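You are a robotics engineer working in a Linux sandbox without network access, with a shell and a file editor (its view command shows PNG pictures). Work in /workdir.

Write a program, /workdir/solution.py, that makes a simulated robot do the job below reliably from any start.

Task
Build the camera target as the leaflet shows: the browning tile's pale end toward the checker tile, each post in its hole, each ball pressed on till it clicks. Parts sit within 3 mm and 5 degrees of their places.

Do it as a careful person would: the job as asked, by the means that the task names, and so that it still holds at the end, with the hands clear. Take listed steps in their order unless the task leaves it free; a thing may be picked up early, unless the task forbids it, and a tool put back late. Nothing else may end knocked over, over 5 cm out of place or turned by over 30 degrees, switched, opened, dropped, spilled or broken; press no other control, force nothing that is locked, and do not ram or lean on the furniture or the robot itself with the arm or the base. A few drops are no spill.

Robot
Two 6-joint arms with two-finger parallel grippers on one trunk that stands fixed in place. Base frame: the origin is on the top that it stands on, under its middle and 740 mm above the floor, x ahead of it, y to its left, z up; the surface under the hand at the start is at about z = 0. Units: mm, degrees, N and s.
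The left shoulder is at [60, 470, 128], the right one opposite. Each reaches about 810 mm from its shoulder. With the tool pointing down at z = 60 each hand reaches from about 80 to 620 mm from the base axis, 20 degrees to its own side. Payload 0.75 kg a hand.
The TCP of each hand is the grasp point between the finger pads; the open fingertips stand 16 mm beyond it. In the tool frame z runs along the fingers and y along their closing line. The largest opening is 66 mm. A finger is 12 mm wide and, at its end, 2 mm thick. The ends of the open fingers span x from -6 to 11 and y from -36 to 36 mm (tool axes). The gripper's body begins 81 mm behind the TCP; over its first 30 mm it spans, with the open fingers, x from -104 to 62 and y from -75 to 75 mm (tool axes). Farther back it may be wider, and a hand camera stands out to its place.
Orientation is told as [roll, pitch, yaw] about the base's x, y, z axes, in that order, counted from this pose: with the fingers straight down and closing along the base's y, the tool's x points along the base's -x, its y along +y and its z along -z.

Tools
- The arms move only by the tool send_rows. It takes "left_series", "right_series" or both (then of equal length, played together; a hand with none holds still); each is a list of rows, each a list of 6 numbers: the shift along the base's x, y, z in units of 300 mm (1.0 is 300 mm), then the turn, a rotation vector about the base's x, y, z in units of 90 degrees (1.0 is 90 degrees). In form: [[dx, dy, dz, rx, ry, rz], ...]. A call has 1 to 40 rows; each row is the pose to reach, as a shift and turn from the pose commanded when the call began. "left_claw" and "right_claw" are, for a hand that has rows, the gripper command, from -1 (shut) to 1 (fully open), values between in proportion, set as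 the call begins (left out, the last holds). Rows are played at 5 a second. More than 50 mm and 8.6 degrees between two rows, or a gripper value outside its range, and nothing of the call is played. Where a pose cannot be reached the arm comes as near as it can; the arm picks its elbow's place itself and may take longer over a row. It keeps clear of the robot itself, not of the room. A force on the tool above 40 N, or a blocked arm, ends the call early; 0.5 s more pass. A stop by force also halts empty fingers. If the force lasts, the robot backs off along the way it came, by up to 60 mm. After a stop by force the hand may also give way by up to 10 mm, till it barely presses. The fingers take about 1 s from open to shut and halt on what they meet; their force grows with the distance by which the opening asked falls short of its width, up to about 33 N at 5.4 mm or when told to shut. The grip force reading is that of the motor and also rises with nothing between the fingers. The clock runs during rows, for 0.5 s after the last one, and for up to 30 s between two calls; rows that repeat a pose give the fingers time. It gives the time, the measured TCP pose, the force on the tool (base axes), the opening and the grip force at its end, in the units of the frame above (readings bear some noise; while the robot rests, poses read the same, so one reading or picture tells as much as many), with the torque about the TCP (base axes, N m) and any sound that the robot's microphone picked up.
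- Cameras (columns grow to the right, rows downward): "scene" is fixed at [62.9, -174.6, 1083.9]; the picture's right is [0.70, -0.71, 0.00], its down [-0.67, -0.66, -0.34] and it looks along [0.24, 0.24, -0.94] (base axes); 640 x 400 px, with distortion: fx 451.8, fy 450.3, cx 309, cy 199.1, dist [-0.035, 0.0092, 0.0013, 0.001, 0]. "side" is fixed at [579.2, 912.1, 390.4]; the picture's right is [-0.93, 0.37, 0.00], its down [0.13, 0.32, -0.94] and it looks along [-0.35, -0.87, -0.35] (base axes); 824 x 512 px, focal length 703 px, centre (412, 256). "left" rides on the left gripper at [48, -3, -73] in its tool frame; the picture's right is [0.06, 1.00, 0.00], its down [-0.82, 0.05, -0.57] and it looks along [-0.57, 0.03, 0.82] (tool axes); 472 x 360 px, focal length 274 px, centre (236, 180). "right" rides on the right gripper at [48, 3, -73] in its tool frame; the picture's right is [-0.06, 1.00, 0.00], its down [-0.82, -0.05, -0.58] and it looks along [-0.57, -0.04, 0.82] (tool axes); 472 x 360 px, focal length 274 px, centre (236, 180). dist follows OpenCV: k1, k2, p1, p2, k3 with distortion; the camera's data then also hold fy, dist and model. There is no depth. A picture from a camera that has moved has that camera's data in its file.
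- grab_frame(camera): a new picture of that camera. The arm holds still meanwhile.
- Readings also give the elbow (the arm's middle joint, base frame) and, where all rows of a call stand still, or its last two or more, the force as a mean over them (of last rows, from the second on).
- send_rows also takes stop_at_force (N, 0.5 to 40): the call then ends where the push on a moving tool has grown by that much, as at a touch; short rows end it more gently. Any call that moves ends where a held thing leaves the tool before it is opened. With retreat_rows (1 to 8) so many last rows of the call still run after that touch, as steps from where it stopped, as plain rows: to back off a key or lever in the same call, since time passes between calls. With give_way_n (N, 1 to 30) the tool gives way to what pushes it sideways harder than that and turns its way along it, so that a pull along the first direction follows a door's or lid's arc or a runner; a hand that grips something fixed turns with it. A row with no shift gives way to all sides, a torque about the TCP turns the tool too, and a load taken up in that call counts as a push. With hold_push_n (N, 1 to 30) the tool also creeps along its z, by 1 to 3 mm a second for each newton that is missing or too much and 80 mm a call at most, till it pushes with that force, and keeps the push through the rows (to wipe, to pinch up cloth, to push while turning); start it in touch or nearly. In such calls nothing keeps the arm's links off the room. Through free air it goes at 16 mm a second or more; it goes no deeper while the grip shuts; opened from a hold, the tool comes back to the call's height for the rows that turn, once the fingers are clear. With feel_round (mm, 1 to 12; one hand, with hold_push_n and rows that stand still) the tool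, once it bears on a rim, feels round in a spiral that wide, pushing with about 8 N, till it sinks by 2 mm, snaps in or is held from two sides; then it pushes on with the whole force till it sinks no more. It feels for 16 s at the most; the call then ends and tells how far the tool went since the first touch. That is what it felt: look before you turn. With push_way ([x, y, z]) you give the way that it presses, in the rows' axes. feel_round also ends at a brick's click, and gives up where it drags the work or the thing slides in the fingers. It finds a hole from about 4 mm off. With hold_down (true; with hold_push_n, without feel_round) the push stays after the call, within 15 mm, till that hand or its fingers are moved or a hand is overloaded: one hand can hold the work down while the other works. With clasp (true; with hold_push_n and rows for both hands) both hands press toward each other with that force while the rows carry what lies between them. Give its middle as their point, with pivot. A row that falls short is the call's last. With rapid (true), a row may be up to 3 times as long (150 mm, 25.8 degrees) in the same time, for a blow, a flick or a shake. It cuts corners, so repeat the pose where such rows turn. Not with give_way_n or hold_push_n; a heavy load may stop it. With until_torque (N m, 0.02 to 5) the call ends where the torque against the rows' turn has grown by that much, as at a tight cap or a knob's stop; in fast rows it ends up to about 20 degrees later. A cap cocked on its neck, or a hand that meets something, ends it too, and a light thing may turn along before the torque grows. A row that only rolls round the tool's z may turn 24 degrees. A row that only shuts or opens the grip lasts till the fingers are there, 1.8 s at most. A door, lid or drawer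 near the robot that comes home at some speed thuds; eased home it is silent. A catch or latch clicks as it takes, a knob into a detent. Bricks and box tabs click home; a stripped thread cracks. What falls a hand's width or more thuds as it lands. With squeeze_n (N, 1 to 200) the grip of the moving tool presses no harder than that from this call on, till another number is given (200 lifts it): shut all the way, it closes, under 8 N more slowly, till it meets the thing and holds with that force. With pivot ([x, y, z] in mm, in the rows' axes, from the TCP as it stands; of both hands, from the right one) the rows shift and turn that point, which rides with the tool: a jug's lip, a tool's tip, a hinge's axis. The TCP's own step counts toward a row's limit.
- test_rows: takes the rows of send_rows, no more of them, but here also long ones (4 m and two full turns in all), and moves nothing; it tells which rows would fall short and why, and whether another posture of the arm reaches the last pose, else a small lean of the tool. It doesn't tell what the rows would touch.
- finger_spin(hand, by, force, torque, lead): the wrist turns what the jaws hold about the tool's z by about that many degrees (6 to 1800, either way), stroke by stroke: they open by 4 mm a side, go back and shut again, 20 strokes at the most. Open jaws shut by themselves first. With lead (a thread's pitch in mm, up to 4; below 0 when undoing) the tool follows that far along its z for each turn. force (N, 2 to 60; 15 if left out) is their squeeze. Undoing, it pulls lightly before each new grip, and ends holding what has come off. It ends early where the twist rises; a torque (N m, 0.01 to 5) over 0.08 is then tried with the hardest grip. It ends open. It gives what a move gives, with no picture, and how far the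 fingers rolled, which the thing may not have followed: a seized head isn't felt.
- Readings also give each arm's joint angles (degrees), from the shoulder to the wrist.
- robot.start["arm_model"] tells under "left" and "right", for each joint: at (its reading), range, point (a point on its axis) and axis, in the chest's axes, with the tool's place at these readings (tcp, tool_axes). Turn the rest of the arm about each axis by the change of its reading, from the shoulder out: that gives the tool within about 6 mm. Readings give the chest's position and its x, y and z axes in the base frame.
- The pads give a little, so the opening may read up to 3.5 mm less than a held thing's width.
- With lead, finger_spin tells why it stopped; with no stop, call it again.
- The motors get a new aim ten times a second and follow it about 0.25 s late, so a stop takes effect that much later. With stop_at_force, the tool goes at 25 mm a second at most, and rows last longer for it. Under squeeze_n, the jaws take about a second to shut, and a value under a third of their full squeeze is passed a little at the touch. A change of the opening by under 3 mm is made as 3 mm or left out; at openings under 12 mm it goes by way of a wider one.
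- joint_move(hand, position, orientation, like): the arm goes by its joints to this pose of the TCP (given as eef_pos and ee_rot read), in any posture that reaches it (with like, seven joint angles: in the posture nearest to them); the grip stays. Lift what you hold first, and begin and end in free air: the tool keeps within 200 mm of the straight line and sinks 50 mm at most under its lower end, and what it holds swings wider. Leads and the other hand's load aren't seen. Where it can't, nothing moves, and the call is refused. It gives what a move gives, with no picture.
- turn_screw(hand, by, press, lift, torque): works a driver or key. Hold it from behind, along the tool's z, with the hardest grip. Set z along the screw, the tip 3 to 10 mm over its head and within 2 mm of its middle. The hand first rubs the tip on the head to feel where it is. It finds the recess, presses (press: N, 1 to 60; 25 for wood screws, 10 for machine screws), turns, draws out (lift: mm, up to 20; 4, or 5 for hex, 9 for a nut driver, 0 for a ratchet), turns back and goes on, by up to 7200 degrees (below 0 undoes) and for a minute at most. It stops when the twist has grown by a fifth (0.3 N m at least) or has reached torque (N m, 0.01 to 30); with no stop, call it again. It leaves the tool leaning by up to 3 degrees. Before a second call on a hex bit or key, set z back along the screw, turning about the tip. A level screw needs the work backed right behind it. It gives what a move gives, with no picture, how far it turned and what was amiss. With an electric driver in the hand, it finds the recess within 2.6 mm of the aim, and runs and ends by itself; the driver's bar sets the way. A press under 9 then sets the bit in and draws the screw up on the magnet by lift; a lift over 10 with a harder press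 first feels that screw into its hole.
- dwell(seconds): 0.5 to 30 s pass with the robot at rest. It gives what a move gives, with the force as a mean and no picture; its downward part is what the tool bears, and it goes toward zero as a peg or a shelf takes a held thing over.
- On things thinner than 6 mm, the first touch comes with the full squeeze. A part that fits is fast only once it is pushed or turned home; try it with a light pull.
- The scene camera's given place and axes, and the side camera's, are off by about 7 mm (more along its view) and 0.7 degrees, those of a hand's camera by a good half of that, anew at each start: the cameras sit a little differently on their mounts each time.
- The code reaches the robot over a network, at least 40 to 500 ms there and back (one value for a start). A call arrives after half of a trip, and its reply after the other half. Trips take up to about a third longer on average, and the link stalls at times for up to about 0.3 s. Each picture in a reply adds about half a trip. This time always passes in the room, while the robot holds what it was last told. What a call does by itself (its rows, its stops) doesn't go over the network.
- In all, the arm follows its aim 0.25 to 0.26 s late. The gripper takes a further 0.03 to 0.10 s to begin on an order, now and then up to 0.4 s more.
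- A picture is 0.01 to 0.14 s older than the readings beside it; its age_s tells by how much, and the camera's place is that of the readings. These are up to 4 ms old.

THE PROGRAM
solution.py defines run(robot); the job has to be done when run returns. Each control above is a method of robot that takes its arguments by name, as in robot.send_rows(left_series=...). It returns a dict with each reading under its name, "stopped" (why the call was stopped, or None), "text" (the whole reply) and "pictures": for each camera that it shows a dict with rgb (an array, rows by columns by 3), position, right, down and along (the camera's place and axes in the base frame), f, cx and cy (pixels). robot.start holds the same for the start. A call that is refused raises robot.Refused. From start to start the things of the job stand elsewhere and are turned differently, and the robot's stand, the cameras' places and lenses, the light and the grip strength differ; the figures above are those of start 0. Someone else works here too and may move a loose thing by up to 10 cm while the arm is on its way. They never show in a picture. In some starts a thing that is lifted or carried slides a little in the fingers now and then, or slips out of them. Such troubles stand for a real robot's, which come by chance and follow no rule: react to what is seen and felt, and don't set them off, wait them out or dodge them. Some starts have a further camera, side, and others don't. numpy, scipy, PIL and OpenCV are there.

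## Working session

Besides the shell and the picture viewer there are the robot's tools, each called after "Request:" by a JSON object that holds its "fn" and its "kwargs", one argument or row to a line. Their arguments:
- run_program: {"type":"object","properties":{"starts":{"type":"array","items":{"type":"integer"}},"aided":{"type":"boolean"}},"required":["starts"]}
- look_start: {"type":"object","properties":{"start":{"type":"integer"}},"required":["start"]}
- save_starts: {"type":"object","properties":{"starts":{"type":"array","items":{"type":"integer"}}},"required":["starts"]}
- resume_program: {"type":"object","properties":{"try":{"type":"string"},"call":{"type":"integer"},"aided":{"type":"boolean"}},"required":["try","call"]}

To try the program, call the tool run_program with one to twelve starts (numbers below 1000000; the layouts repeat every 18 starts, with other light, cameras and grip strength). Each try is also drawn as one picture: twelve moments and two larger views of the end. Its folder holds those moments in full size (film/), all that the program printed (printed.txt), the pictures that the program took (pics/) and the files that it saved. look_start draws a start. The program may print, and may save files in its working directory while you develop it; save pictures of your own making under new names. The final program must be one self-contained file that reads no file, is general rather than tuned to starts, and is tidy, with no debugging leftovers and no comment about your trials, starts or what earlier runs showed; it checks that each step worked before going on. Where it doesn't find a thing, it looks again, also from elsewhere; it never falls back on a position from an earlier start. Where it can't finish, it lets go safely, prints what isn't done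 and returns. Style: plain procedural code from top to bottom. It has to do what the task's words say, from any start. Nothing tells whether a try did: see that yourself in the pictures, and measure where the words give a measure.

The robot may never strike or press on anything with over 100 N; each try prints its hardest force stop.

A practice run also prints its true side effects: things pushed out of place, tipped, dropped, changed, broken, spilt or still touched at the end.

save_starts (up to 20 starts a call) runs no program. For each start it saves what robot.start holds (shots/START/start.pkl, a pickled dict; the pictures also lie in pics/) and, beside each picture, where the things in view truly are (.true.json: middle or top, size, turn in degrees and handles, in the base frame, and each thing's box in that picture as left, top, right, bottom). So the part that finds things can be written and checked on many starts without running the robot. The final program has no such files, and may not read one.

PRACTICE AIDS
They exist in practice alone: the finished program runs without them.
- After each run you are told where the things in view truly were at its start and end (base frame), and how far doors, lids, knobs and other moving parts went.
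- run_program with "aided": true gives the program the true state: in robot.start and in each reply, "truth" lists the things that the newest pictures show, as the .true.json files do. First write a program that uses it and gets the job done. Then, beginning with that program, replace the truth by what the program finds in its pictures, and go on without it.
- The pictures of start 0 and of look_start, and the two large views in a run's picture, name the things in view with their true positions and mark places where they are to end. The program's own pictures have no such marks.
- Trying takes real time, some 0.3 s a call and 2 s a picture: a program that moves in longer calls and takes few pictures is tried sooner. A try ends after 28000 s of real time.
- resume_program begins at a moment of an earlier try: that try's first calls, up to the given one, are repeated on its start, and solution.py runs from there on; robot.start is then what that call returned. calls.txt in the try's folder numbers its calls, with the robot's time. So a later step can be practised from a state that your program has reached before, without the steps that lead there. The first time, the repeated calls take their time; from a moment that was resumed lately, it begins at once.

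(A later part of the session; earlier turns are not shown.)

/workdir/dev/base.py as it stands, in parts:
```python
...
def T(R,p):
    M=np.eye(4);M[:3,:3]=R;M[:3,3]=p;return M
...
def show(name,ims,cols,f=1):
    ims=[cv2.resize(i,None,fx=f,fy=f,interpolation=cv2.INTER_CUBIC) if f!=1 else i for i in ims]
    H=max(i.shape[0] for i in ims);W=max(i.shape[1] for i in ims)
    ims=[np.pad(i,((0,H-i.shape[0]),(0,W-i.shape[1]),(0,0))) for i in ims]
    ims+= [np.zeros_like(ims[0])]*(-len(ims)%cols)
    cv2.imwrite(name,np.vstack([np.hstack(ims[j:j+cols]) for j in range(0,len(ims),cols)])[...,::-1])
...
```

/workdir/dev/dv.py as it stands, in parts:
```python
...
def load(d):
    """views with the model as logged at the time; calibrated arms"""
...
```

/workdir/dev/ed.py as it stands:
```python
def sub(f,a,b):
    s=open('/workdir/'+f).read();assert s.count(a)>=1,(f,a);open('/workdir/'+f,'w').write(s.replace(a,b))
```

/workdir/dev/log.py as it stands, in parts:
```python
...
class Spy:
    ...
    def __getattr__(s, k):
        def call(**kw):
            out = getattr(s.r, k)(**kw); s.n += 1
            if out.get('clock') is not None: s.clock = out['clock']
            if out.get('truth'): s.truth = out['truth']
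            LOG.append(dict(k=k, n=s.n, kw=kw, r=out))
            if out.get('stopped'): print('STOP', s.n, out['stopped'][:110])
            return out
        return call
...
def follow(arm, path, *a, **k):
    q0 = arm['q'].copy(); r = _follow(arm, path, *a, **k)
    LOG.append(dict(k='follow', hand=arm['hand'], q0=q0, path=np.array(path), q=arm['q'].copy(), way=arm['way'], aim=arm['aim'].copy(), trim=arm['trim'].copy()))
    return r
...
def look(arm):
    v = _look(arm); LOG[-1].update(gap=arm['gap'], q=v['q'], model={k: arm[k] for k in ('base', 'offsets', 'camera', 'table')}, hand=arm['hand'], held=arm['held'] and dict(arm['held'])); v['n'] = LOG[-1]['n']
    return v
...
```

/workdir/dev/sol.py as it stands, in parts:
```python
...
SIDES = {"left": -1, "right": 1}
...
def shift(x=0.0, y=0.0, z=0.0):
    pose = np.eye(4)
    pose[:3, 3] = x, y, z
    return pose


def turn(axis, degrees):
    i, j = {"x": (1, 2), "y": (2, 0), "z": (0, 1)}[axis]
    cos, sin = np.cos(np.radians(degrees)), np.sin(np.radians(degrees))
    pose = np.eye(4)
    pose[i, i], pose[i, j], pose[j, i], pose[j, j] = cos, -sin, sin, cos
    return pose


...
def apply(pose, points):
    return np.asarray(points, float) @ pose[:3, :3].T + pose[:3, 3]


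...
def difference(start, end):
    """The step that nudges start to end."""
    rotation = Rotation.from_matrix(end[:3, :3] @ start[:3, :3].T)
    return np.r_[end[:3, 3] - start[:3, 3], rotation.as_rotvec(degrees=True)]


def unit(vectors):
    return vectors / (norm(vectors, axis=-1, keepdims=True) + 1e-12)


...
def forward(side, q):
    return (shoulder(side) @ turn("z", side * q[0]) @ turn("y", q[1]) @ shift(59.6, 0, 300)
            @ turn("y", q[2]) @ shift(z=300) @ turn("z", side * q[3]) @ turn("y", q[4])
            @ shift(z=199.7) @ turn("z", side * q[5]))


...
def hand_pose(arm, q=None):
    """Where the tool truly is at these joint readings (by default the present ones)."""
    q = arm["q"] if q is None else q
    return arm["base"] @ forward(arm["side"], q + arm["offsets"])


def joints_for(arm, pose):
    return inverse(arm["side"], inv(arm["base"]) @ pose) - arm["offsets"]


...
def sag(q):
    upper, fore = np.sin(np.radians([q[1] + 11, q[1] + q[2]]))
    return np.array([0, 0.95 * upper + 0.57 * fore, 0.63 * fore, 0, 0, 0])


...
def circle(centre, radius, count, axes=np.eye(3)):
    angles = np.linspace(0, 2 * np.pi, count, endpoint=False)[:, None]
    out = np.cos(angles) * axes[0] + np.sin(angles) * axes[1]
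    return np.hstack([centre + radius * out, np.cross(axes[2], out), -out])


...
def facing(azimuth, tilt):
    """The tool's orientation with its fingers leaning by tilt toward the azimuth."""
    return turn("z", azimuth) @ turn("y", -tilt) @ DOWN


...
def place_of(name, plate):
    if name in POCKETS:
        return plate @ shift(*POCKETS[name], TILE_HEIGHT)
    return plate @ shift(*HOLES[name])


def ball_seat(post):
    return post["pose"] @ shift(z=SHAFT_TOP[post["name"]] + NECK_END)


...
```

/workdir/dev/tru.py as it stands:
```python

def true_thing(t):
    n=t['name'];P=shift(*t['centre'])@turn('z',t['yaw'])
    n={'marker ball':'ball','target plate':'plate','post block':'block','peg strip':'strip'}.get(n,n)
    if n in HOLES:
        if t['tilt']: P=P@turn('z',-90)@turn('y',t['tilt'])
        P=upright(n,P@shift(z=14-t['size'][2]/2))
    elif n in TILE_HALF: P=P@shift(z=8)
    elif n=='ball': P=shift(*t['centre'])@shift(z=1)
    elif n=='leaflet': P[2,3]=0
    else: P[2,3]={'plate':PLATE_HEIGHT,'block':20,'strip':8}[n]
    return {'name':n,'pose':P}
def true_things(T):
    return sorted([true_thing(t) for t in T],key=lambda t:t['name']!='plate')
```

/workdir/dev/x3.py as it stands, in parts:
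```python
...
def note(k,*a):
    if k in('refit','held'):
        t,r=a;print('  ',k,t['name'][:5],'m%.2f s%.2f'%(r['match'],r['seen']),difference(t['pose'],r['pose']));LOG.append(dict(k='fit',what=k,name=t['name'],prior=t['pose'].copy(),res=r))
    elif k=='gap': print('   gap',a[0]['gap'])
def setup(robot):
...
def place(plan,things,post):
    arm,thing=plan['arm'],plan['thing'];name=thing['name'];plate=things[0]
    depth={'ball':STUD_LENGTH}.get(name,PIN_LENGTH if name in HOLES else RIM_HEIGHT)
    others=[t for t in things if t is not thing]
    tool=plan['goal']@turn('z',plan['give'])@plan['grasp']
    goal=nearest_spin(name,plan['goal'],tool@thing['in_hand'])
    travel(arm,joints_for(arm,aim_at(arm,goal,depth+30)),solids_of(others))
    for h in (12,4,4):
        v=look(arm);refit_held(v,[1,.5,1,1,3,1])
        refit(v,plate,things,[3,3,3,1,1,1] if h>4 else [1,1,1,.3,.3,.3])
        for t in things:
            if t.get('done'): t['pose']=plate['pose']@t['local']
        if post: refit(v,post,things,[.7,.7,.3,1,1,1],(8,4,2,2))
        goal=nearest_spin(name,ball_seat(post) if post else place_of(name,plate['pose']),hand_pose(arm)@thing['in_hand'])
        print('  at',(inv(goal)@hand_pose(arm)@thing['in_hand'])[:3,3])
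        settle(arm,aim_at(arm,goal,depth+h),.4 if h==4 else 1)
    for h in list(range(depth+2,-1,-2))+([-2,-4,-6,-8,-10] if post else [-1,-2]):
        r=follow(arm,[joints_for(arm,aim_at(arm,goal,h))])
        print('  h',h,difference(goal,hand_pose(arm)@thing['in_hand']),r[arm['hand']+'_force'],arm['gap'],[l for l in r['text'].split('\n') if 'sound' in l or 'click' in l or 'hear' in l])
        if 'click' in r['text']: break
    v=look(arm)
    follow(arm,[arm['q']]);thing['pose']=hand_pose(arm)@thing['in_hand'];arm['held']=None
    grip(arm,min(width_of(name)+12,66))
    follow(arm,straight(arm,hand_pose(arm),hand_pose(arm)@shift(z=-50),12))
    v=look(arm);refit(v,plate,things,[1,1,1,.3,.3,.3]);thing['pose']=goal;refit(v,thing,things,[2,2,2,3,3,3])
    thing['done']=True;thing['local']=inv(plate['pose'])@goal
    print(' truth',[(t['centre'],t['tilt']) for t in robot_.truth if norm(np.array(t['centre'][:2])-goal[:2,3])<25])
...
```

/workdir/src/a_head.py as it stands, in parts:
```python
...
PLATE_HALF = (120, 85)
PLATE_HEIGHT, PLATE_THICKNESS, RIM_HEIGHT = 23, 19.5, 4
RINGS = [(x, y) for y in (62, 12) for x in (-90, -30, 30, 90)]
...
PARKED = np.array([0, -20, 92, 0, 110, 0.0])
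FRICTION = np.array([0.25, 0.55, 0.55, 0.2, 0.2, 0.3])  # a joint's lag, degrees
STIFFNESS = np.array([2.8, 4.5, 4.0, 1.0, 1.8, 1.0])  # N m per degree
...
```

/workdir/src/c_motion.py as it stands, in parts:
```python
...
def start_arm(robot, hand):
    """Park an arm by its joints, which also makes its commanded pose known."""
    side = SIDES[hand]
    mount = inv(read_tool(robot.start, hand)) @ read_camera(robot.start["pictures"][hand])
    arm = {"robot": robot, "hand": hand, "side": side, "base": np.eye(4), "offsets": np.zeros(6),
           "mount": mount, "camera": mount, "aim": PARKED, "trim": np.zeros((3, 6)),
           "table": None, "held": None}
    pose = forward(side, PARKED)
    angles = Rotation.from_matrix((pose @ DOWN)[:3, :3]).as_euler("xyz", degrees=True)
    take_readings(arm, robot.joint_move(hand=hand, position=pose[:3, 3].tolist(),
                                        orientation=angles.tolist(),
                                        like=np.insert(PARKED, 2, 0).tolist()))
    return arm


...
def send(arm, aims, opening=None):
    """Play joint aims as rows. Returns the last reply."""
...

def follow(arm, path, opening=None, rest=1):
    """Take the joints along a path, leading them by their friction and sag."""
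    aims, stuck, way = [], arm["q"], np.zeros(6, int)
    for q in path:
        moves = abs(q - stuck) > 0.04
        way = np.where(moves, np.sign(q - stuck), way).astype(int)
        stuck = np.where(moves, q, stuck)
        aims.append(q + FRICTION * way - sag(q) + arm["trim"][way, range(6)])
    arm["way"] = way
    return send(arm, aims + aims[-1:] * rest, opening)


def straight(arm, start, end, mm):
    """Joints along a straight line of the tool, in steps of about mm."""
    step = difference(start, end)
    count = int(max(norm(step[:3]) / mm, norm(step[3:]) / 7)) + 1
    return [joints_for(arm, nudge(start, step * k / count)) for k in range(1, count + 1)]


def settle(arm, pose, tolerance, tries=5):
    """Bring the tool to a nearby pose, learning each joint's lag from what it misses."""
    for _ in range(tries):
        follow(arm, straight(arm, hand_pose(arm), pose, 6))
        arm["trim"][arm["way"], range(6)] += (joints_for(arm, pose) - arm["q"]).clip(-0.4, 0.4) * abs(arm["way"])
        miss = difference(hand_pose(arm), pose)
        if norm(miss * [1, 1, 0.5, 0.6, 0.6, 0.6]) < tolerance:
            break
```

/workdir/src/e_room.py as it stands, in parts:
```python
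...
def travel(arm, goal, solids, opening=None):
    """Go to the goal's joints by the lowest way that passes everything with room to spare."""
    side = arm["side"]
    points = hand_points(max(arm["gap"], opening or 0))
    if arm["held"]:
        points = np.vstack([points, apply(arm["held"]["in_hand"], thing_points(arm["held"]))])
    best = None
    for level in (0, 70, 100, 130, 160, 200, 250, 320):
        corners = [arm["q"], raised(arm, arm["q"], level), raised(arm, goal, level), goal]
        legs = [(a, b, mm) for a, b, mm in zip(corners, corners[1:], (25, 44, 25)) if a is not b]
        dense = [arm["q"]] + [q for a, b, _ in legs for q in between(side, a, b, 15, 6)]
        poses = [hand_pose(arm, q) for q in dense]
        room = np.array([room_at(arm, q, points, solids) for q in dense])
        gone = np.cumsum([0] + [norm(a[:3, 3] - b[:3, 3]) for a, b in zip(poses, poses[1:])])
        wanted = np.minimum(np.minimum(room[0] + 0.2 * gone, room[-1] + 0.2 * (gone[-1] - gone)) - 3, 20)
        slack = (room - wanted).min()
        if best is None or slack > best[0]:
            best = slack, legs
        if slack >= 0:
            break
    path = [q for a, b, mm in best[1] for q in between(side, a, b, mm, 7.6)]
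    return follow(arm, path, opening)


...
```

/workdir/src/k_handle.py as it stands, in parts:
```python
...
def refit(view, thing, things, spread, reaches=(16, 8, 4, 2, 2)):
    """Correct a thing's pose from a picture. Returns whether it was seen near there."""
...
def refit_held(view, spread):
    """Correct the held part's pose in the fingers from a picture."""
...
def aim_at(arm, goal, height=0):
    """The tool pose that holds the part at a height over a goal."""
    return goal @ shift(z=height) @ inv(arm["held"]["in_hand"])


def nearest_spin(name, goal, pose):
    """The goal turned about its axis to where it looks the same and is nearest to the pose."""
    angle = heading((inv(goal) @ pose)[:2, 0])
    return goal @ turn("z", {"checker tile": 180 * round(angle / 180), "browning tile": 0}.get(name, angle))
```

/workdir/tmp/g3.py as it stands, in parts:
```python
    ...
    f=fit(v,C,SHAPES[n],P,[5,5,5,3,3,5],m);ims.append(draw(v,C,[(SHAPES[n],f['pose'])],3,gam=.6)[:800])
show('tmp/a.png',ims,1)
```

Request:
{"fn": "run_program", "kwargs": {
  "starts": [8,2],
  "aided": true
}}

```text
start 8: the program ran to its end; ended at 338 s after 228 calls; force stops 0; side effects: none; picture: runs/013_start8/film.png
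truly, at the start (base frame, mm): target plate middle [333.0, -7.0, 13.0], turned 5.0 degrees; checker tile middle [411.0, -182.0, 8.0], turned 12.0 degrees; browning tile middle [445.0, -407.0, 8.0], turned -74.0 degrees; red post middle [495.0, 296.0, 13.0], turned -16.0 degrees; blue post middle [338.0, 178.0, 51.0], turned 18.0 degrees; green post middle [248.0, 287.0, 44.0], turned 178.0 degrees; yellow post middle [277.0, 129.0, 36.0], turned 22.0 degrees; purple post middle [373.0, 526.0, 29.0], turned -86.0 degrees; marker ball middle [379.0, -290.0, 14.0], turned 120.0 degrees; marker ball middle [292.0, -261.0, 22.0], turned 6.0 degrees; marker ball middle [220.0, -310.0, 14.0], turned 156.0 degrees; marker ball middle [377.0, -362.0, 14.0], turned 114.0 degrees; marker ball middle [188.0, -397.0, 14.0], turned -24.0 degrees; peg strip middle [300.0, -250.0, 7.0], turned -90.0 degrees; post block middle [350.0, 330.0, 10.0], turned -90.0 degrees; leaflet middle [627.0, -173.0, 133.0], turned -90.0 degrees
truly, at the end (base frame, mm): target plate middle [333.0, -7.0, 13.0], turned 5.0 degrees; checker tile middle [411.0, -182.0, 8.0], turned 12.0 degrees; browning tile middle [445.0, -407.0, 8.0], turned -74.0 degrees; red post middle [495.0, 296.0, 13.0], turned -16.0 degrees; blue post middle [338.0, 178.0, 51.0], turned 18.0 degrees; green post middle [248.0, 287.0, 44.0], turned 178.0 degrees; yellow post middle [277.0, 129.0, 36.0], turned 22.0 degrees; purple post middle [373.0, 526.0, 29.0], turned -86.0 degrees; marker ball middle [379.0, -290.0, 14.0], turned 120.0 degrees; marker ball middle [292.0, -261.0, 22.0], turned 6.0 degrees; marker ball middle [220.0, -310.0, 14.0], turned 156.0 degrees; marker ball middle [377.0, -362.0, 14.0], turned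 114.0 degrees; marker ball middle [188.0, -397.0, 14.0], turned -24.0 degrees; post block middle [350.0, 330.0, 10.0], turned -90.0 degrees; peg strip middle [300.0, -250.0, 7.0], turned -90.0 degrees; leaflet middle [627.0, -173.0, 133.0], turned -90.0 degrees
cpu 3

start 2: the program ran to its end; ended at 308 s after 228 calls; force stops 0; side effects: none; picture: runs/013_start2/film.png
truly, at the start (base frame, mm): target plate middle [355.0, -49.0, 13.0], turned -93.0 degrees; checker tile middle [272.0, -534.0, 8.0], turned 104.0 degrees; browning tile middle [359.0, -435.0, 8.0], turned -73.0 degrees; red post middle [187.0, 348.0, 13.0], turned -1.0 degrees; blue post middle [372.0, 175.0, 51.0], turned 144.0 degrees; green post middle [168.0, 92.0, 44.0], turned 38.0 degrees; yellow post middle [398.0, 336.0, 36.0], turned -3.0 degrees; purple post middle [468.0, 216.0, 29.0], turned -126.0 degrees; marker ball middle [323.0, -333.0, 14.0], turned -45.0 degrees; marker ball middle [399.0, -327.0, 14.0], turned -117.0 degrees; marker ball middle [163.0, -8.0, 14.0], turned 151.0 degrees; marker ball middle [374.0, -241.0, 14.0], turned 140.0 degrees; marker ball middle [142.0, -246.0, 14.0], turned 83.0 degrees; post block middle [300.0, 230.0, 10.0], turned -90.0 degrees; peg strip middle [250.0, -350.0, 7.0], turned -90.0 degrees; leaflet middle [563.0, -332.0, 133.0], turned -91.0 degrees
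truly, at the end (base frame, mm): target plate middle [355.0, -49.0, 13.0], turned -93.0 degrees; checker tile middle [272.0, -534.0, 8.0], turned 104.0 degrees; browning tile middle [359.0, -435.0, 8.0], turned -73.0 degrees; red post middle [187.0, 348.0, 13.0], turned -1.0 degrees; blue post middle [372.0, 175.0, 51.0], turned 144.0 degrees; green post middle [168.0, 92.0, 44.0], turned 38.0 degrees; yellow post middle [398.0, 336.0, 36.0], turned -3.0 degrees; purple post middle [468.0, 216.0, 29.0], turned -126.0 degrees; marker ball middle [323.0, -333.0, 14.0], turned -45.0 degrees; marker ball middle [399.0, -327.0, 14.0], turned -117.0 degrees; marker ball middle [163.0, -8.0, 14.0], turned 151.0 degrees; marker ball middle [374.0, -241.0, 14.0], turned 140.0 degrees; marker ball middle [142.0, -246.0, 14.0], turned 83.0 degrees; post block middle [300.0, 230.0, 10.0], turned -90.0 degrees; peg strip middle [250.0, -350.0, 7.0], turned -90.0 degrees; leaflet middle [563.0, -332.0, 133.0], turned -91.0 degrees
cpu 2
```

```bash
cd /workdir && python3 - <<'E'
import pickle,numpy as np
import matplotlib;matplotlib.use('Agg');import matplotlib.pyplot as plt
fig,ax=plt.subplots(2,6,figsize=(18,7))
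np.set_printoptions(precision=2,suppress=True,linewidth=170)
for r,s in enumerate((8,2)):
    out=pickle.load(open(f'runs/013_start{s}/out.pkl','rb'))
    for j in range(6):
        d=[o for o in out if o[0][0]=='ramp' and j in o[0][1]]
        ax[r,j].plot([o[1][j] for o in d],[o[3][j] for o in d],'.-');ax[r,j].grid()
    for o in out:
        if o[0][0]!='ramp' and (r==0 or o[0][0]=='dither'): print(o[0],o[1]-o[3])
plt.tight_layout();plt.savefig('tmp/a.png',dpi=80)
E
```

```text
Traceback (most recent call last):
  File "<stdin>", line 2, in <module>
ModuleNotFoundError: No module named 'matplotlib'
```

View /workdir/tmp/a.png

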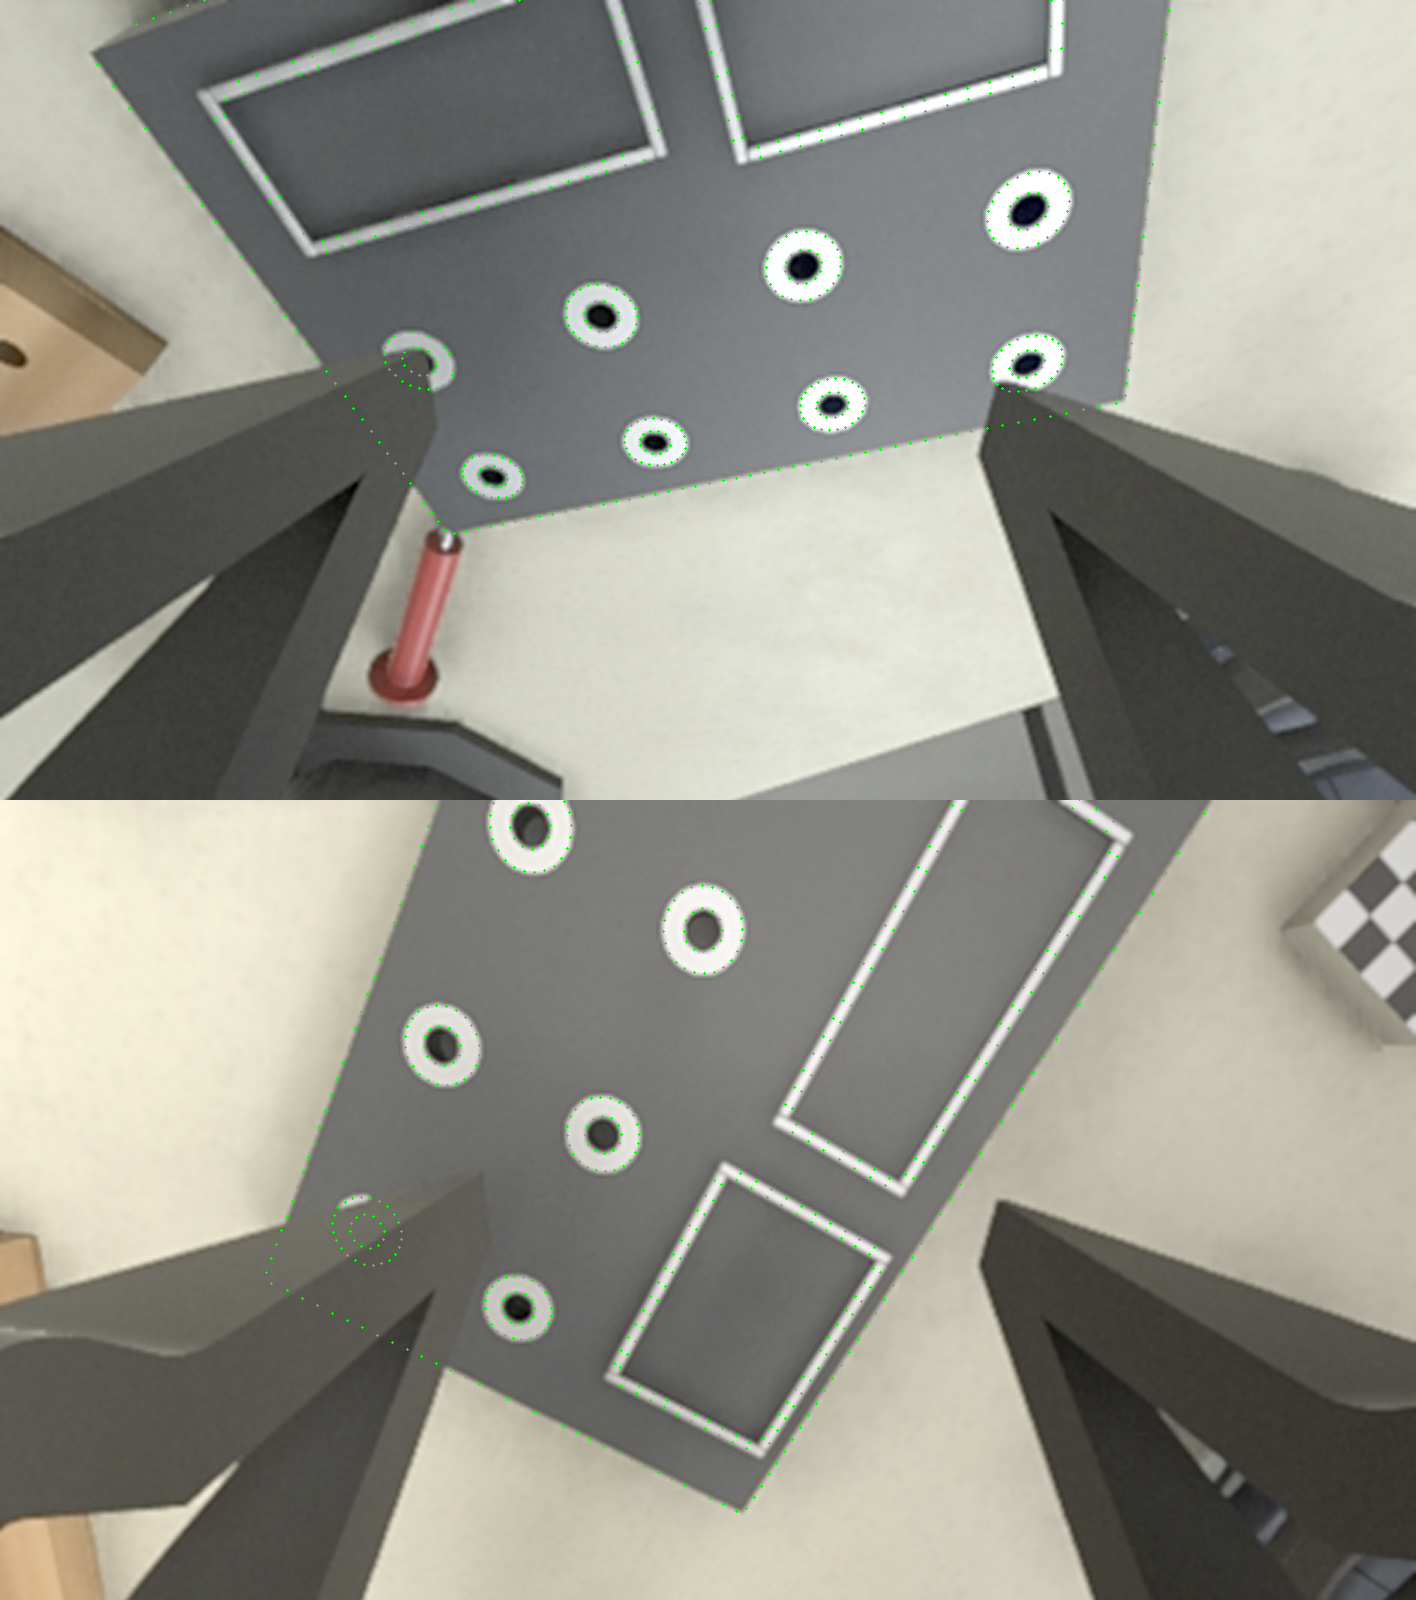

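```bash
cd /workdir && python3 - <<'E'
import sys;sys.path.insert(0,'dev')
from dv import *
ims=[]
for r,s in enumerate((8,2)):
    out=pickle.load(open(f'runs/013_start{s}/out.pkl','rb'))
    for j in range(6):
        d=[o for o in out if o[0][0]=='ramp' and j in o[0][1]]
        im=np.full((240,240,3),255,np.uint8);cv2.line(im,(0,240),(240,0),(200,200,200))
        P=np.int32([[120+70*o[1][j],120-70*o[3][j]] for o in d]);cv2.polylines(im,[P],False,(0,0,255))
        for p in P: cv2.circle(im,tuple(map(int,p)),1,(255,0,0),-1)
        ims.append(im)
    for o in out:
        if o[0][0]!='ramp' and (r==0 and o[0][-1]!=-1): print(o[0],o[1]-o[3])
show('tmp/b.png',ims,6)
E
```

```text
('run', 0.1, 3, 1) [ 0.19  0.38 -0.15  0.24 -0.22  0.31]
('run', 0.1, 5, 1) [ 0.23  0.61 -0.39  0.06  0.24  0.35]
('run', 0.1, 8, 1) [ 0.23  0.39 -0.05  0.17 -0.45  0.39]
('run', 0.1, 12, 1) [ 0.17  0.52 -0.38  0.23 -0.18  0.33]
('run', 0.2, 3, 1) [ 0.21  0.24 -0.39  0.39 -0.22  0.26]
('run', 0.2, 5, 1) [ 0.32  0.51 -0.33  0.06 -0.14  0.37]
('run', 0.2, 8, 1) [ 0.18  0.3  -0.05 -0.01 -0.08  0.42]
('run', 0.2, 12, 1) [ 0.26  0.69 -0.76  0.17  0.09  0.41]
('run', 0.4, 3, 1) [ 0.11  0.55 -0.33  0.24 -0.27  0.28]
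('run', 0.4, 5, 1) [ 0.3   0.43 -0.22  0.04 -0.47  0.53]
('run', 0.4, 8, 1) [ 0.21  0.37 -0.2   0.33 -0.4   0.48]
('run', 0.4, 12, 1) [ 0.13  0.4  -0.2   0.2  -0.27  0.37]
('run', 0.8, 3, 1) [ 0.23  0.53 -0.52  0.08 -0.28  0.1 ]
('run', 0.8, 5, 1) [ 0.25  0.69 -0.68  0.06 -0.03  0.32]
('run', 0.8, 8, 1) [ 0.24  0.46 -0.17  0.   -0.58  0.52]
('run', 0.8, 12, 1) [ 0.13  0.48 -0.47  0.43 -0.33 -0.02]
('dither',) [ 0.05 -0.16  0.08 -0.05 -0.2  -0.06]
('dither',) [ 0.   -0.32  0.19 -0.07 -0.19 -0.03]
('dither',) [-0.01  0.04  0.1  -0.07 -0.16 -0.05]
('dither',) [-0.03 -0.09  0.09  0.13 -0.16  0.2 ]
('dither',) [ 0.14  0.16 -0.26 -0.1  -0.14  0.22]
('dither',) [-0.03 -0.2   0.08  0.05 -0.43 -0.18]
('dither',) [ 0.06  0.13 -0.17  0.04 -0.03 -0.08]
('dither',) [-0.09  0.01  0.05  0.08 -0.24 -0.15]
('dither',) [-0.03  0.01 -0.06  0.07 -0.13  0.06]
('dither',) [-0.04 -0.02  0.03 -0.14 -0.16  0.07]
```

View /workdir/tmp/b.png

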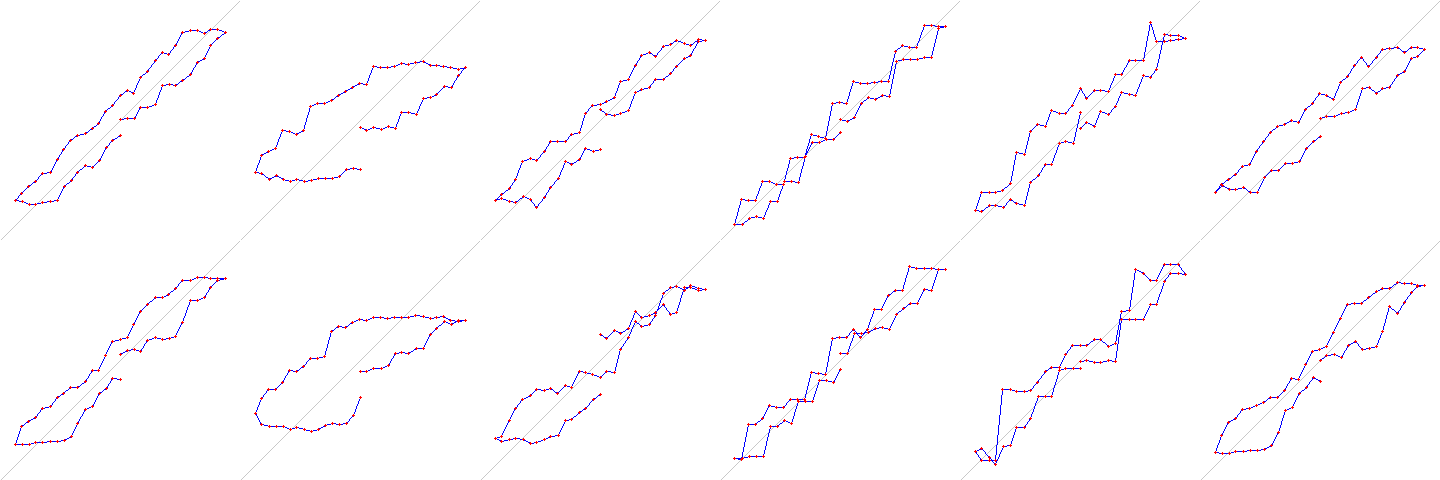

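```bash
cd /workdir && python3 - <<'E'
import sys;sys.path.insert(0,'dev')
from dv import *
arm={"side":-1,"base":np.eye(4),"offsets":np.zeros(6)}
q0=joints_for(arm,shift(380,130,190)@facing(-40,10));print(q0)
J=np.array([difference(forward(-1,q0),forward(-1,q0+.01*e)) for e in np.eye(6)]).T/.01
J[:3]*=180/np.pi/1000
out=pickle.load(open(f'runs/013_start2/out.pkl','rb'))
for js in ((4,),(1,3)):
  d=[o for o in out if o[0]==('ramp',js)]
  for o in d[14:36]:
    tau=J.T@np.r_[o[4],o[5]]
    print(o[1][js[0]].round(1),'q',o[2],'tau',tau,'dx',difference(forward(-1,q0+o[1]),forward(-1,q0+o[3]))[:3].round(1))
E
```

```text
[47.27 14.53 78.68 -1.29 76.87  7.46]
1.4 q [-0.07 -0.43  0.22  0.09  1.33 -0.16] tau [0.09 0.6  1.33 0.11 0.64 0.04] dx [-0.4  0.8  2.6]
1.5 q [-0.07 -0.43  0.22  0.09  1.33 -0.16] tau [ 0.15 -0.7  -0.88  0.1  -0.37  0.04] dx [-0.2  0.6  2.5]
1.4 q [-0.07 -0.43  0.22  0.09  1.33 -0.16] tau [-0.14  0.02  0.19 -0.05  0.12  0.02] dx [-0.4  0.8  2.5]
1.3 q [-0.07 -0.43  0.22  0.09  1.33 -0.16] tau [-0.09  0.25  1.22 -0.03  0.79  0.02] dx [-0.7  1.1  2.4]
1.2 q [-0.07 -0.43  0.22  0.09  1.33 -0.16] tau [-0.25  0.53  1.67 -0.05  0.99 -0.  ] dx [-0.8  1.4  2.4]
1.1 q [-0.07 -0.43  0.12  0.19  1.13 -0.16] tau [ 0.28 -0.09 -0.05  0.12  0.1   0.07] dx [-0.8  1.   2.4]
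1.0 q [-0.07 -0.43  0.12  0.19  1.13 -0.26] tau [0.46 0.08 1.24 0.17 0.96 0.02] dx [-1.   1.3  2.3]
0.9 q [-0.07 -0.43  0.02  0.19  1.33 -0.26] tau [0.25 1.11 3.14 0.12 1.84 0.01] dx [-1.5  1.3  2.8]
0.8 q [-0.07 -0.43  0.02  0.19  1.33 -0.26] tau [0.03 0.44 2.8  0.04 1.89 0.04] dx [-1.6  1.5  3. ]
0.7 q [-0.07 -0.33 -0.08 -0.01  0.73 -0.26] tau [ 0.23 -0.59 -0.32  0.14  0.12 -0.02] dx [0.3 0.7 3.2]
0.6 q [-0.07 -0.33  0.02 -0.11  0.73 -0.16] tau [-0.06 -0.11  0.69  0.05  0.61 -0.02] dx [0.1 1.  3. ]
0.5 q [-0.07 -0.33  0.02 -0.01  0.33 -0.26] tau [ 0.26 -1.16 -2.03  0.   -0.96 -0.04] dx [0.9 0.1 2.9]
0.4 q [-0.07 -0.33  0.02 -0.01  0.23 -0.26] tau [ 0.12 -0.75 -0.87 -0.05 -0.21 -0.03] dx [0.6 0.4 2.6]
0.3 q [-0.07 -0.33  0.02 -0.01  0.33 -0.16] tau [-0.18  0.76  1.65 -0.13  0.86 -0.03] dx [0.2 0.7 2.5]
0.2 q [-0.07 -0.33  0.02 -0.01  0.33 -0.16] tau [ 0.12  0.26  1.38 -0.    0.88 -0.03] dx [-0.   1.   2.4]
0.1 q [-0.07 -0.33  0.02  0.09  0.23 -0.16] tau [-0.08  0.17  0.94 -0.07  0.74  0.01] dx [0.  0.6 2.4]
0.0 q [-0.07 -0.33  0.02  0.09  0.23 -0.16] tau [0.1  0.35 1.38 0.   1.01 0.02] dx [-0.2  0.9  2.3]
-0.1 q [-0.07 -0.33  0.02  0.09  0.23 -0.16] tau [ 0.13 -0.2   0.57  0.    0.65 -0.  ] dx [-0.5  1.2  2.2]
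-0.2 q [-0.07 -0.13 -0.18  0.09  0.23 -0.16] tau [ 0.15  0.78  3.02  0.06  1.93 -0.01] dx [-0.4  1.   2. ]
-0.3 q [-0.07 -0.13 -0.18  0.09  0.03 -0.16] tau [-0.05 -0.25 -0.02 -0.13  0.18 -0.06] dx [-0.3  0.6  2.2]
-0.4 q [-0.07 -0.13 -0.18  0.09  0.03 -0.16] tau [ 0.29  0.41  1.16  0.03  0.62 -0.05] dx [-0.5  0.8  2.2]
-0.5 q [-0.07 -0.13 -0.18  0.19 -0.17 -0.16] tau [ 0.19 -0.6  -0.67 -0.01 -0.15 -0.05] dx [-0.3  0.5  2.2]
1.4 q [-0.17  0.57  0.02  1.29  0.03 -0.26] tau [-0.25 -1.04 -0.73 -0.2  -0.01 -0.06] dx [0.4 1.3 6.7]
1.5 q [-0.07  0.57  0.02  1.29  0.03 -0.26] tau [-0.17 -0.54  0.13 -0.15  0.46 -0.08] dx [0.6 1.6 7.3]
1.4 q [-0.07  0.57  0.02  1.29  0.03 -0.26] tau [ 0.12 -0.69 -1.21 -0.05 -0.56 -0.04] dx [0.3 1.3 6.4]
1.3 q [-0.07  0.57  0.02  1.39  0.03 -0.26] tau [ 0.11 -0.16  0.31 -0.03  0.25 -0.  ] dx [-0.1  1.2  5.4]
1.2 q [-0.07  0.67  0.02  1.39  0.03 -0.26] tau [ 0.05 -1.67 -2.15  0.01 -0.77 -0.06] dx [-0.1  0.7  4.5]
1.1 q [-0.07  0.67  0.02  1.39  0.03 -0.26] tau [-0.1  -0.34 -0.29  0.01 -0.11 -0.02] dx [-0.4  0.4  3.6]
1.0 q [-0.07  0.67  0.02  1.29  0.23 -0.26] tau [-0.24  0.7   2.81  0.02  1.79  0.05] dx [-1.1  0.7  2.5]
0.9 q [-0.07  0.67  0.02  1.09 -0.07 -0.26] tau [ 0.21 -0.36 -0.43  0.12 -0.12 -0.01] dx [0.2 0.4 1.9]
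0.8 q [-0.07  0.67  0.02  1.09 -0.07 -0.26] tau [ 0.24 -0.25 -0.18  0.13 -0.06 -0.  ] dx [0.1 0.1 1.1]
0.7 q [-0.07  0.67  0.02  0.99  0.13 -0.26] tau [-0.42  0.98  1.45 -0.12  0.66 -0.02] dx [-0.1  0.4  0.5]
0.6 q [-0.07  0.67  0.02  0.69  0.13 -0.26] tau [-0.04  1.18  1.12  0.05  0.24 -0.03] dx [ 0.2  0.6 -0.2]
0.5 q [-0.07  0.67  0.02  0.69  0.13 -0.26] tau [-0.17  0.94  1.41 -0.02  0.58  0.02] dx [-0.   0.3 -0.9]
0.4 q [-0.07  0.57 -0.08  0.49  0.33 -0.26] tau [-0.34  1.18  1.37 -0.1   0.46 -0.05] dx [ 0.   0.9 -1.6]
0.3 q [-0.07  0.57 -0.08  0.39  0.23 -0.26] tau [-0.04  0.32 -0.72  0.04 -0.62 -0.  ] dx [ 0.2  0.5 -2.2]
0.2 q [-0.07  0.57 -0.08  0.39  0.23 -0.26] tau [0.38 1.39 1.03 0.27 0.16 0.03] dx [ 0.2  0.2 -2.9]
0.1 q [-0.07  0.57 -0.18  0.39  0.33 -0.26] tau [0.53 1.65 2.03 0.33 0.71 0.03] dx [-0.1  0.1 -3.4]
-0.0 q [-0.07  0.57 -0.18  0.29  0.33 -0.26] tau [0.08 1.37 1.37 0.11 0.38 0.02] dx [-0.1 -0.1 -3.9]
-0.1 q [-0.07  0.57 -0.18  0.29  0.33 -0.26] tau [ 0.5   1.1   0.18  0.3  -0.41  0.07] dx [-0.2 -0.5 -4.5]
-0.2 q [-0.07  0.57 -0.18 -0.21  0.23 -0.26] tau [-0.74  0.81 -0.85 -0.27 -1.   -0.02] dx [ 1.   0.3 -4.8]
-0.3 q [-0.07  0.47 -0.18 -0.21  0.33 -0.26] tau [-0.06  1.44  0.08 -0.02 -0.73 -0.05] dx [ 0.7  0.2 -5.5]
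-0.4 q [-0.07  0.47 -0.28 -0.21  0.53 -0.26] tau [-0.16  1.78  0.76 -0.05 -0.35 -0.02] dx [ 0.   0.3 -6.4]
-0.5 q [-0.07  0.07 -0.28 -0.61  0.13 -0.26] tau [-0.29  0.04 -2.8  -0.16 -2.14 -0.1 ] dx [ 1.5  0.1 -3.2]
```

```bash
cd /workdir && cat > tmp/f1.py <<'E'
import sys;sys.path.insert(0,'dev')
from dv import *
for d in sys.argv[1:]:
    L=pickle.load(open(d+'/log.pkl','rb'))
    for h in SIDES:
        F=[e for e in L if e['k']=='follow' and e['hand']==h]
        lead=np.array([e['aim']-e['q']+sag(e['q']) for e in F]);way=np.array([e['way'] for e in F]);mv=np.array([e['q']-e['q0'] for e in F])
        fast=np.array([abs(e['path'][-1]-(e['path'][-2] if len(e['path'])>1 else e['q0'])) for e in F])
        s=f'{d[-8:]} {h[0]} '
        for j in range(6):
            for w in (1,-1):
                m=(way[:,j]==w)&(mv[:,j]*w>.3)&(fast[:,j]<1.5)
                x=lead[m,j];s+='%5.2f±%.2f '%(np.median(x),1.48*np.median(abs(x-np.median(x))))
            s+='|'
        print(s)
E
python3 tmp/f1.py runs/012_start8 runs/012_start2; python3 - <<'E'
import sys;sys.path.insert(0,'dev')
from dv import *
# does the wrist torque vary between calls that hold still?
L=pickle.load(open('runs/012_start8/log.pkl','rb'))
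for e in L:
    if e['k']=='send_rows':
        k=[x for x in e['kw'] if 'series' in x][0];h=k.split('_')[0]
        if abs(np.array(e['kw'][k])).max()<1e-9 and e['n']<330: print(e['n'],pj,e['r'][h+'_joint angles'],pf,e['r'][h+'_force'],e['r'].get(h+'_mean force'))
        pj=e['r'][h+'_joint angles'];pf=e['r'][h+'_force']
E
```

```text
2_start8 l  0.15±0.10 -0.09±0.15 | 0.62±0.16 -0.57±0.24 | 0.37±0.28 -0.45±0.20 | 0.00±0.23 -0.08±0.24 | 0.05±0.21 -0.10±0.28 | 0.18±0.28 -0.12±0.36 |
2_start8 r  0.32±0.04 -0.26±0.06 | 0.59±0.17 -0.69±0.17 | 0.43±0.27 -0.21±0.22 |-0.04±0.16  0.02±0.12 |-0.09±0.17 -0.05±0.21 | 0.17±0.21 -0.07±0.13 |
2_start2 l  0.09±0.10 -0.22±0.15 | 0.64±0.22 -0.71±0.17 | 0.05±0.37 -0.41±0.33 | 0.10±0.15  0.02±0.16 | 0.03±0.31  0.12±0.24 | 0.08±0.29 -0.11±0.19 |
2_start2 r  0.07±0.23 -0.15±0.21 | 0.43±0.15 -0.68±0.50 | 0.60±0.25 -0.27±0.29 |-0.04±0.12 -0.02±0.23 |-0.12±0.23 -0.22±0.24 | 0.09±0.23 -0.02±0.18 |
55 [61.3, 22.8, 0.0, 71.1, -5.9, 72.4, -157.8] [61.3, 22.7, 0.0, 71.2, -5.9, 72.3, -157.8] [7.0, 11.6, 3.0] [7.1, 12.0, 1.9] [6.95, 11.77, 1.87]
72 [40.0, 27.7, 0.0, 90.9, -1.0, 59.8, 26.9] [40.0, 27.8, 0.0, 91.0, -1.2, 59.6, 27.1] [1.0, 0.7, 3.1] [3.3, 2.9, 5.9] [2.65, 2.14, 5.07]
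97 [62.2, 27.0, 0.0, 86.7, -0.7, 64.1, 56.3] [62.2, 27.0, 0.0, 86.7, -0.9, 64.3, 56.3] [-0.4, 0.3, -1.4] [-0.7, -3.0, -1.9] [-1.09, -2.63, -1.19]
105 [9.5, 16.8, 0.0, 108.8, -1.3, 53.3, 83.0] [9.5, 16.9, 0.0, 108.8, -1.2, 53.3, 83.2] [1.0, 0.2, 3.2] [-2.8, -0.6, 3.7] [-2.05, 0.08, 3.5]
130 [52.5, 40.1, 0.0, 63.8, -0.9, 74.9, 46.6] [52.5, 40.1, 0.0, 63.8, -0.9, 74.6, 46.6] [-5.3, -7.2, -1.6] [2.6, 2.0, 0.5] [1.09, 1.87, -0.2]
143 [-11.0, -4.4, 0.0, 135.1, 2.2, 33.6, -16.6] [-11.0, -4.4, 0.0, 135.1, 2.5, 33.7, -16.7] [3.6, 2.3, 1.1] [3.0, 0.1, 2.1] [3.0, 0.04, 1.3]
177 [52.7, 42.1, 0.0, 60.6, -1.6, 63.0, -3.9] [52.7, 42.1, 0.0, 60.6, -1.7, 63.1, -3.9] [-1.0, 0.6, -0.5] [0.9, -0.9, -0.5] [1.06, -0.69, -0.96]
185 [58.8, 10.2, 0.0, 115.8, -1.3, 38.3, -3.7] [58.8, 10.4, 0.0, 115.8, -1.3, 38.9, -3.7] [1.8, -0.8, 4.6] [-1.4, 4.2, 0.8] [-0.9, 3.51, 1.87]
214 [63.2, 28.9, 0.0, 82.1, 0.7, 52.0, -9.5] [63.2, 28.9, 0.0, 82.1, 0.3, 52.0, -9.5] [0.4, -2.6, -1.6] [0.6, -1.3, 0.4] [1.32, -1.88, -0.37]
222 [46.0, -14.0, 0.0, 144.5, -2.4, 34.2, -1.0] [46.0, -14.0, 0.0, 144.6, -2.7, 34.1, -1.0] [0.6, -0.6, 4.2] [1.5, -0.3, 5.2] [0.56, -0.11, 4.24]
254 [49.8, 31.5, 0.0, 77.0, -1.3, 53.9, -6.8] [49.8, 31.5, 0.0, 77.0, -1.3, 54.0, -6.8] [-1.6, 1.0, -0.8] [-1.7, 1.4, -0.2] [-1.29, 1.74, -0.83]
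266 [48.2, 8.8, 0.0, 114.5, -3.2, 42.4, 1.8] [48.2, 8.8, 0.0, 114.5, -3.2, 42.4, 1.8] [-3.5, 3.4, 1.5] [-0.8, 1.5, 1.8] [-1.56, 1.99, 1.78]
293 [55.5, 25.1, 0.0, 87.8, -2.2, 51.5, -1.3] [55.5, 25.1, 0.0, 87.9, -2.4, 51.4, -1.2] [4.5, -5.7, 0.2] [4.5, -6.2, 0.6] [4.62, -6.16, 0.62]
303 [34.8, 36.9, 0.0, 83.6, -37.0, 74.3, -58.8] [34.7, 37.0, 0.0, 83.6, -37.2, 74.3, -58.8] [-0.5, -0.3, 3.1] [-2.0, 1.5, 4.4] [-1.28, 0.73, 2.71]
328 [87.4, 47.7, 0.0, 69.3, -50.0, 99.5, 128.8] [87.4, 47.7, 0.0, 69.4, -49.8, 99.4, 128.8] [0.5, -8.6, -0.6] [0.8, -8.7, -1.6] [0.31, -9.83, -2.03]
```

```bash
cd /workdir && python3 - <<'E'
import sys;sys.path.insert(0,'dev')
from ed import sub
sub('src/a_head.py','[0.25, 0.55, 0.55, 0.2, 0.2, 0.3]','[0.18, 0.6, 0.35, 0.05, 0.05, 0.15]')
sub('src/a_head.py','= 23, 19.5, 4','= 22, 19.5, 4')
sub('src/c_motion.py','"trim": np.zeros((3, 6))','"trim": np.zeros(6)')
s=open('src/c_motion.py').read()
a=s.index('def follow');b=s.index('def straight');c=s.index('def settle')
s=s[:a]+'''def follow(arm, path, opening=None, push=0):
    """Take the joints along a path, leading them by their friction, their sag and a push (N) downward."""
    heights = [forward(arm["side"], path[-1] + step)[2, 3] for step in np.r_[np.eye(6), -np.eye(6)]]
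    levers = np.degrees(np.subtract(heights[:6], heights[6:]) / 2) / 1000
    aims, stuck, way = [], arm["q"], np.zeros(6)
    for q in path:
        moves = abs(q - stuck) > 0.04
        way, stuck = np.where(moves, np.sign(q - stuck), way), np.where(moves, q, stuck)
        aims.append(q + FRICTION * way - sag(q) + arm["trim"] - push * levers / STIFFNESS)
    return send(arm, aims + aims[-1:], opening)


'''+s[b:c]+'''def settle(arm, pose, tolerance, tries=4):
    """Bring the tool to a nearby pose, trimming the joints by what they miss."""
    for _ in range(tries):
        follow(arm, straight(arm, hand_pose(arm), pose, 6))
        arm["trim"] = (arm["trim"] + 0.35 * (joints_for(arm, pose) - arm["q"])).clip(-0.5, 0.5)
        if norm(difference(hand_pose(arm), pose) * [1, 1, 0.6, 0.6, 0.6, 0.6]) < tolerance:
            break
'''
open('src/c_motion.py','w').write(s)
sub('src/e_room.py','    return follow(arm, path, opening)','    arm["trim"] = arm["trim"] / 2\n    return follow(arm, path, opening)')
sub('dev/log.py',"way=arm['way'], ","")
sub('dev/log.py',"            return out","            if out.get('heard'): print('HEARD', s.n, out['heard'])\n            return out")
open('src/k_handle.py','a').write('''

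def offset_from(arm, goal):
    """Where the held part is, in the goal's frame."""
    return (inv(goal) @ hand_pose(arm) @ arm["held"]["in_hand"])[:3, 3]


def work_in(arm, goal, entry):
    """Lower the held part past the height where it enters, rubbing in widening circles if it won't."""
    centre = np.array([0, 0, entry - 4.0])
    for radius in (0, 1, 1.5, 2, 2, 2.5, 3, 3.5):
        angles = np.linspace(0, 720, 25 if radius else 0)
        spiral = [apply(turn("z", angle), (radius * min(angle / 90, 1, (720 - angle) / 270), 0, 0)) for angle in angles]
        path = [joints_for(arm, aim_at(arm, goal @ shift(*centre + point))) for point in spiral]
        r = follow(arm, path or straight(arm, hand_pose(arm), aim_at(arm, goal, entry - 4), 1.5))
        offset = offset_from(arm, goal)
        note("rub", radius, offset, centre, r[arm["hand"] + "_force"])
        if offset[2] < entry - 2.3:
            return True
        centre[:2] = (centre[:2] - 0.4 * offset[:2]).clip(-2, 2)
    return False
''')
s=open('dev/x3.py').read()
a=s.index("    for h in (12,4,4):");b=s.index("    v=look(arm)\n")
s=s[:a]+'''    for h in (12,3):
        v=look(arm);refit_held(v,[1,.5,1,1,3,1])
        refit(v,plate,things,[3,3,3,1,1,1] if h>4 else [1,1,1,.3,.3,.3])
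        for t in things:
            if t.get('done'): t['pose']=plate['pose']@t['local']
        if post: refit(v,post,things,[.7,.7,.3,1,1,1],(8,4,2,2))
        goal=nearest_spin(name,ball_seat(post) if post else place_of(name,plate['pose']),hand_pose(arm)@thing['in_hand'])
        if h==3: goal=goal@turn('z',0)@shift(*ERR*unit(rng.normal(size=2)))
        settle(arm,aim_at(arm,goal,depth+h),.8 if h==3 else 1.5)
    print('  at',offset_from(arm,goal))
    if not work_in(arm,goal,depth): print('NOT IN')
    side=offset_from(arm,goal)*[1,1,0];goal=goal@shift(*side)
    r=follow(arm,straight(arm,hand_pose(arm),aim_at(arm,goal,-1),1.5))
    print('  down',offset_from(arm,goal),r[arm['hand']+'_force'])
    for F in ((6,10,14,18,22,26,30) if post else (5,)):
        r=follow(arm,[joints_for(arm,aim_at(arm,goal,0))]*2,push=F)
        print('  F',F,difference(goal,hand_pose(arm)@thing['in_hand']),r[arm['hand']+'_force'],arm['gap'])
        if r.get('heard'): break
'''+s[b:]
s=s.replace("PARTS=","ERR=1.0;rng=np.random.default_rng(0)\nPARTS=").replace("    elif k=='gap'","    elif k=='rub': print('   rub',*a)\n    elif k=='gap'")
s=s.replace("t,r=a;print('  ',k","t,r=a;(print if r['match']<.75 else lambda *a:0)('  ',k")
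open('dev/x3.py','w').write(s)
E
dev/mk.sh dev/log.py dev/tru.py dev/x3.py; python3 -c "import solution"
```

```text
(no output)
```

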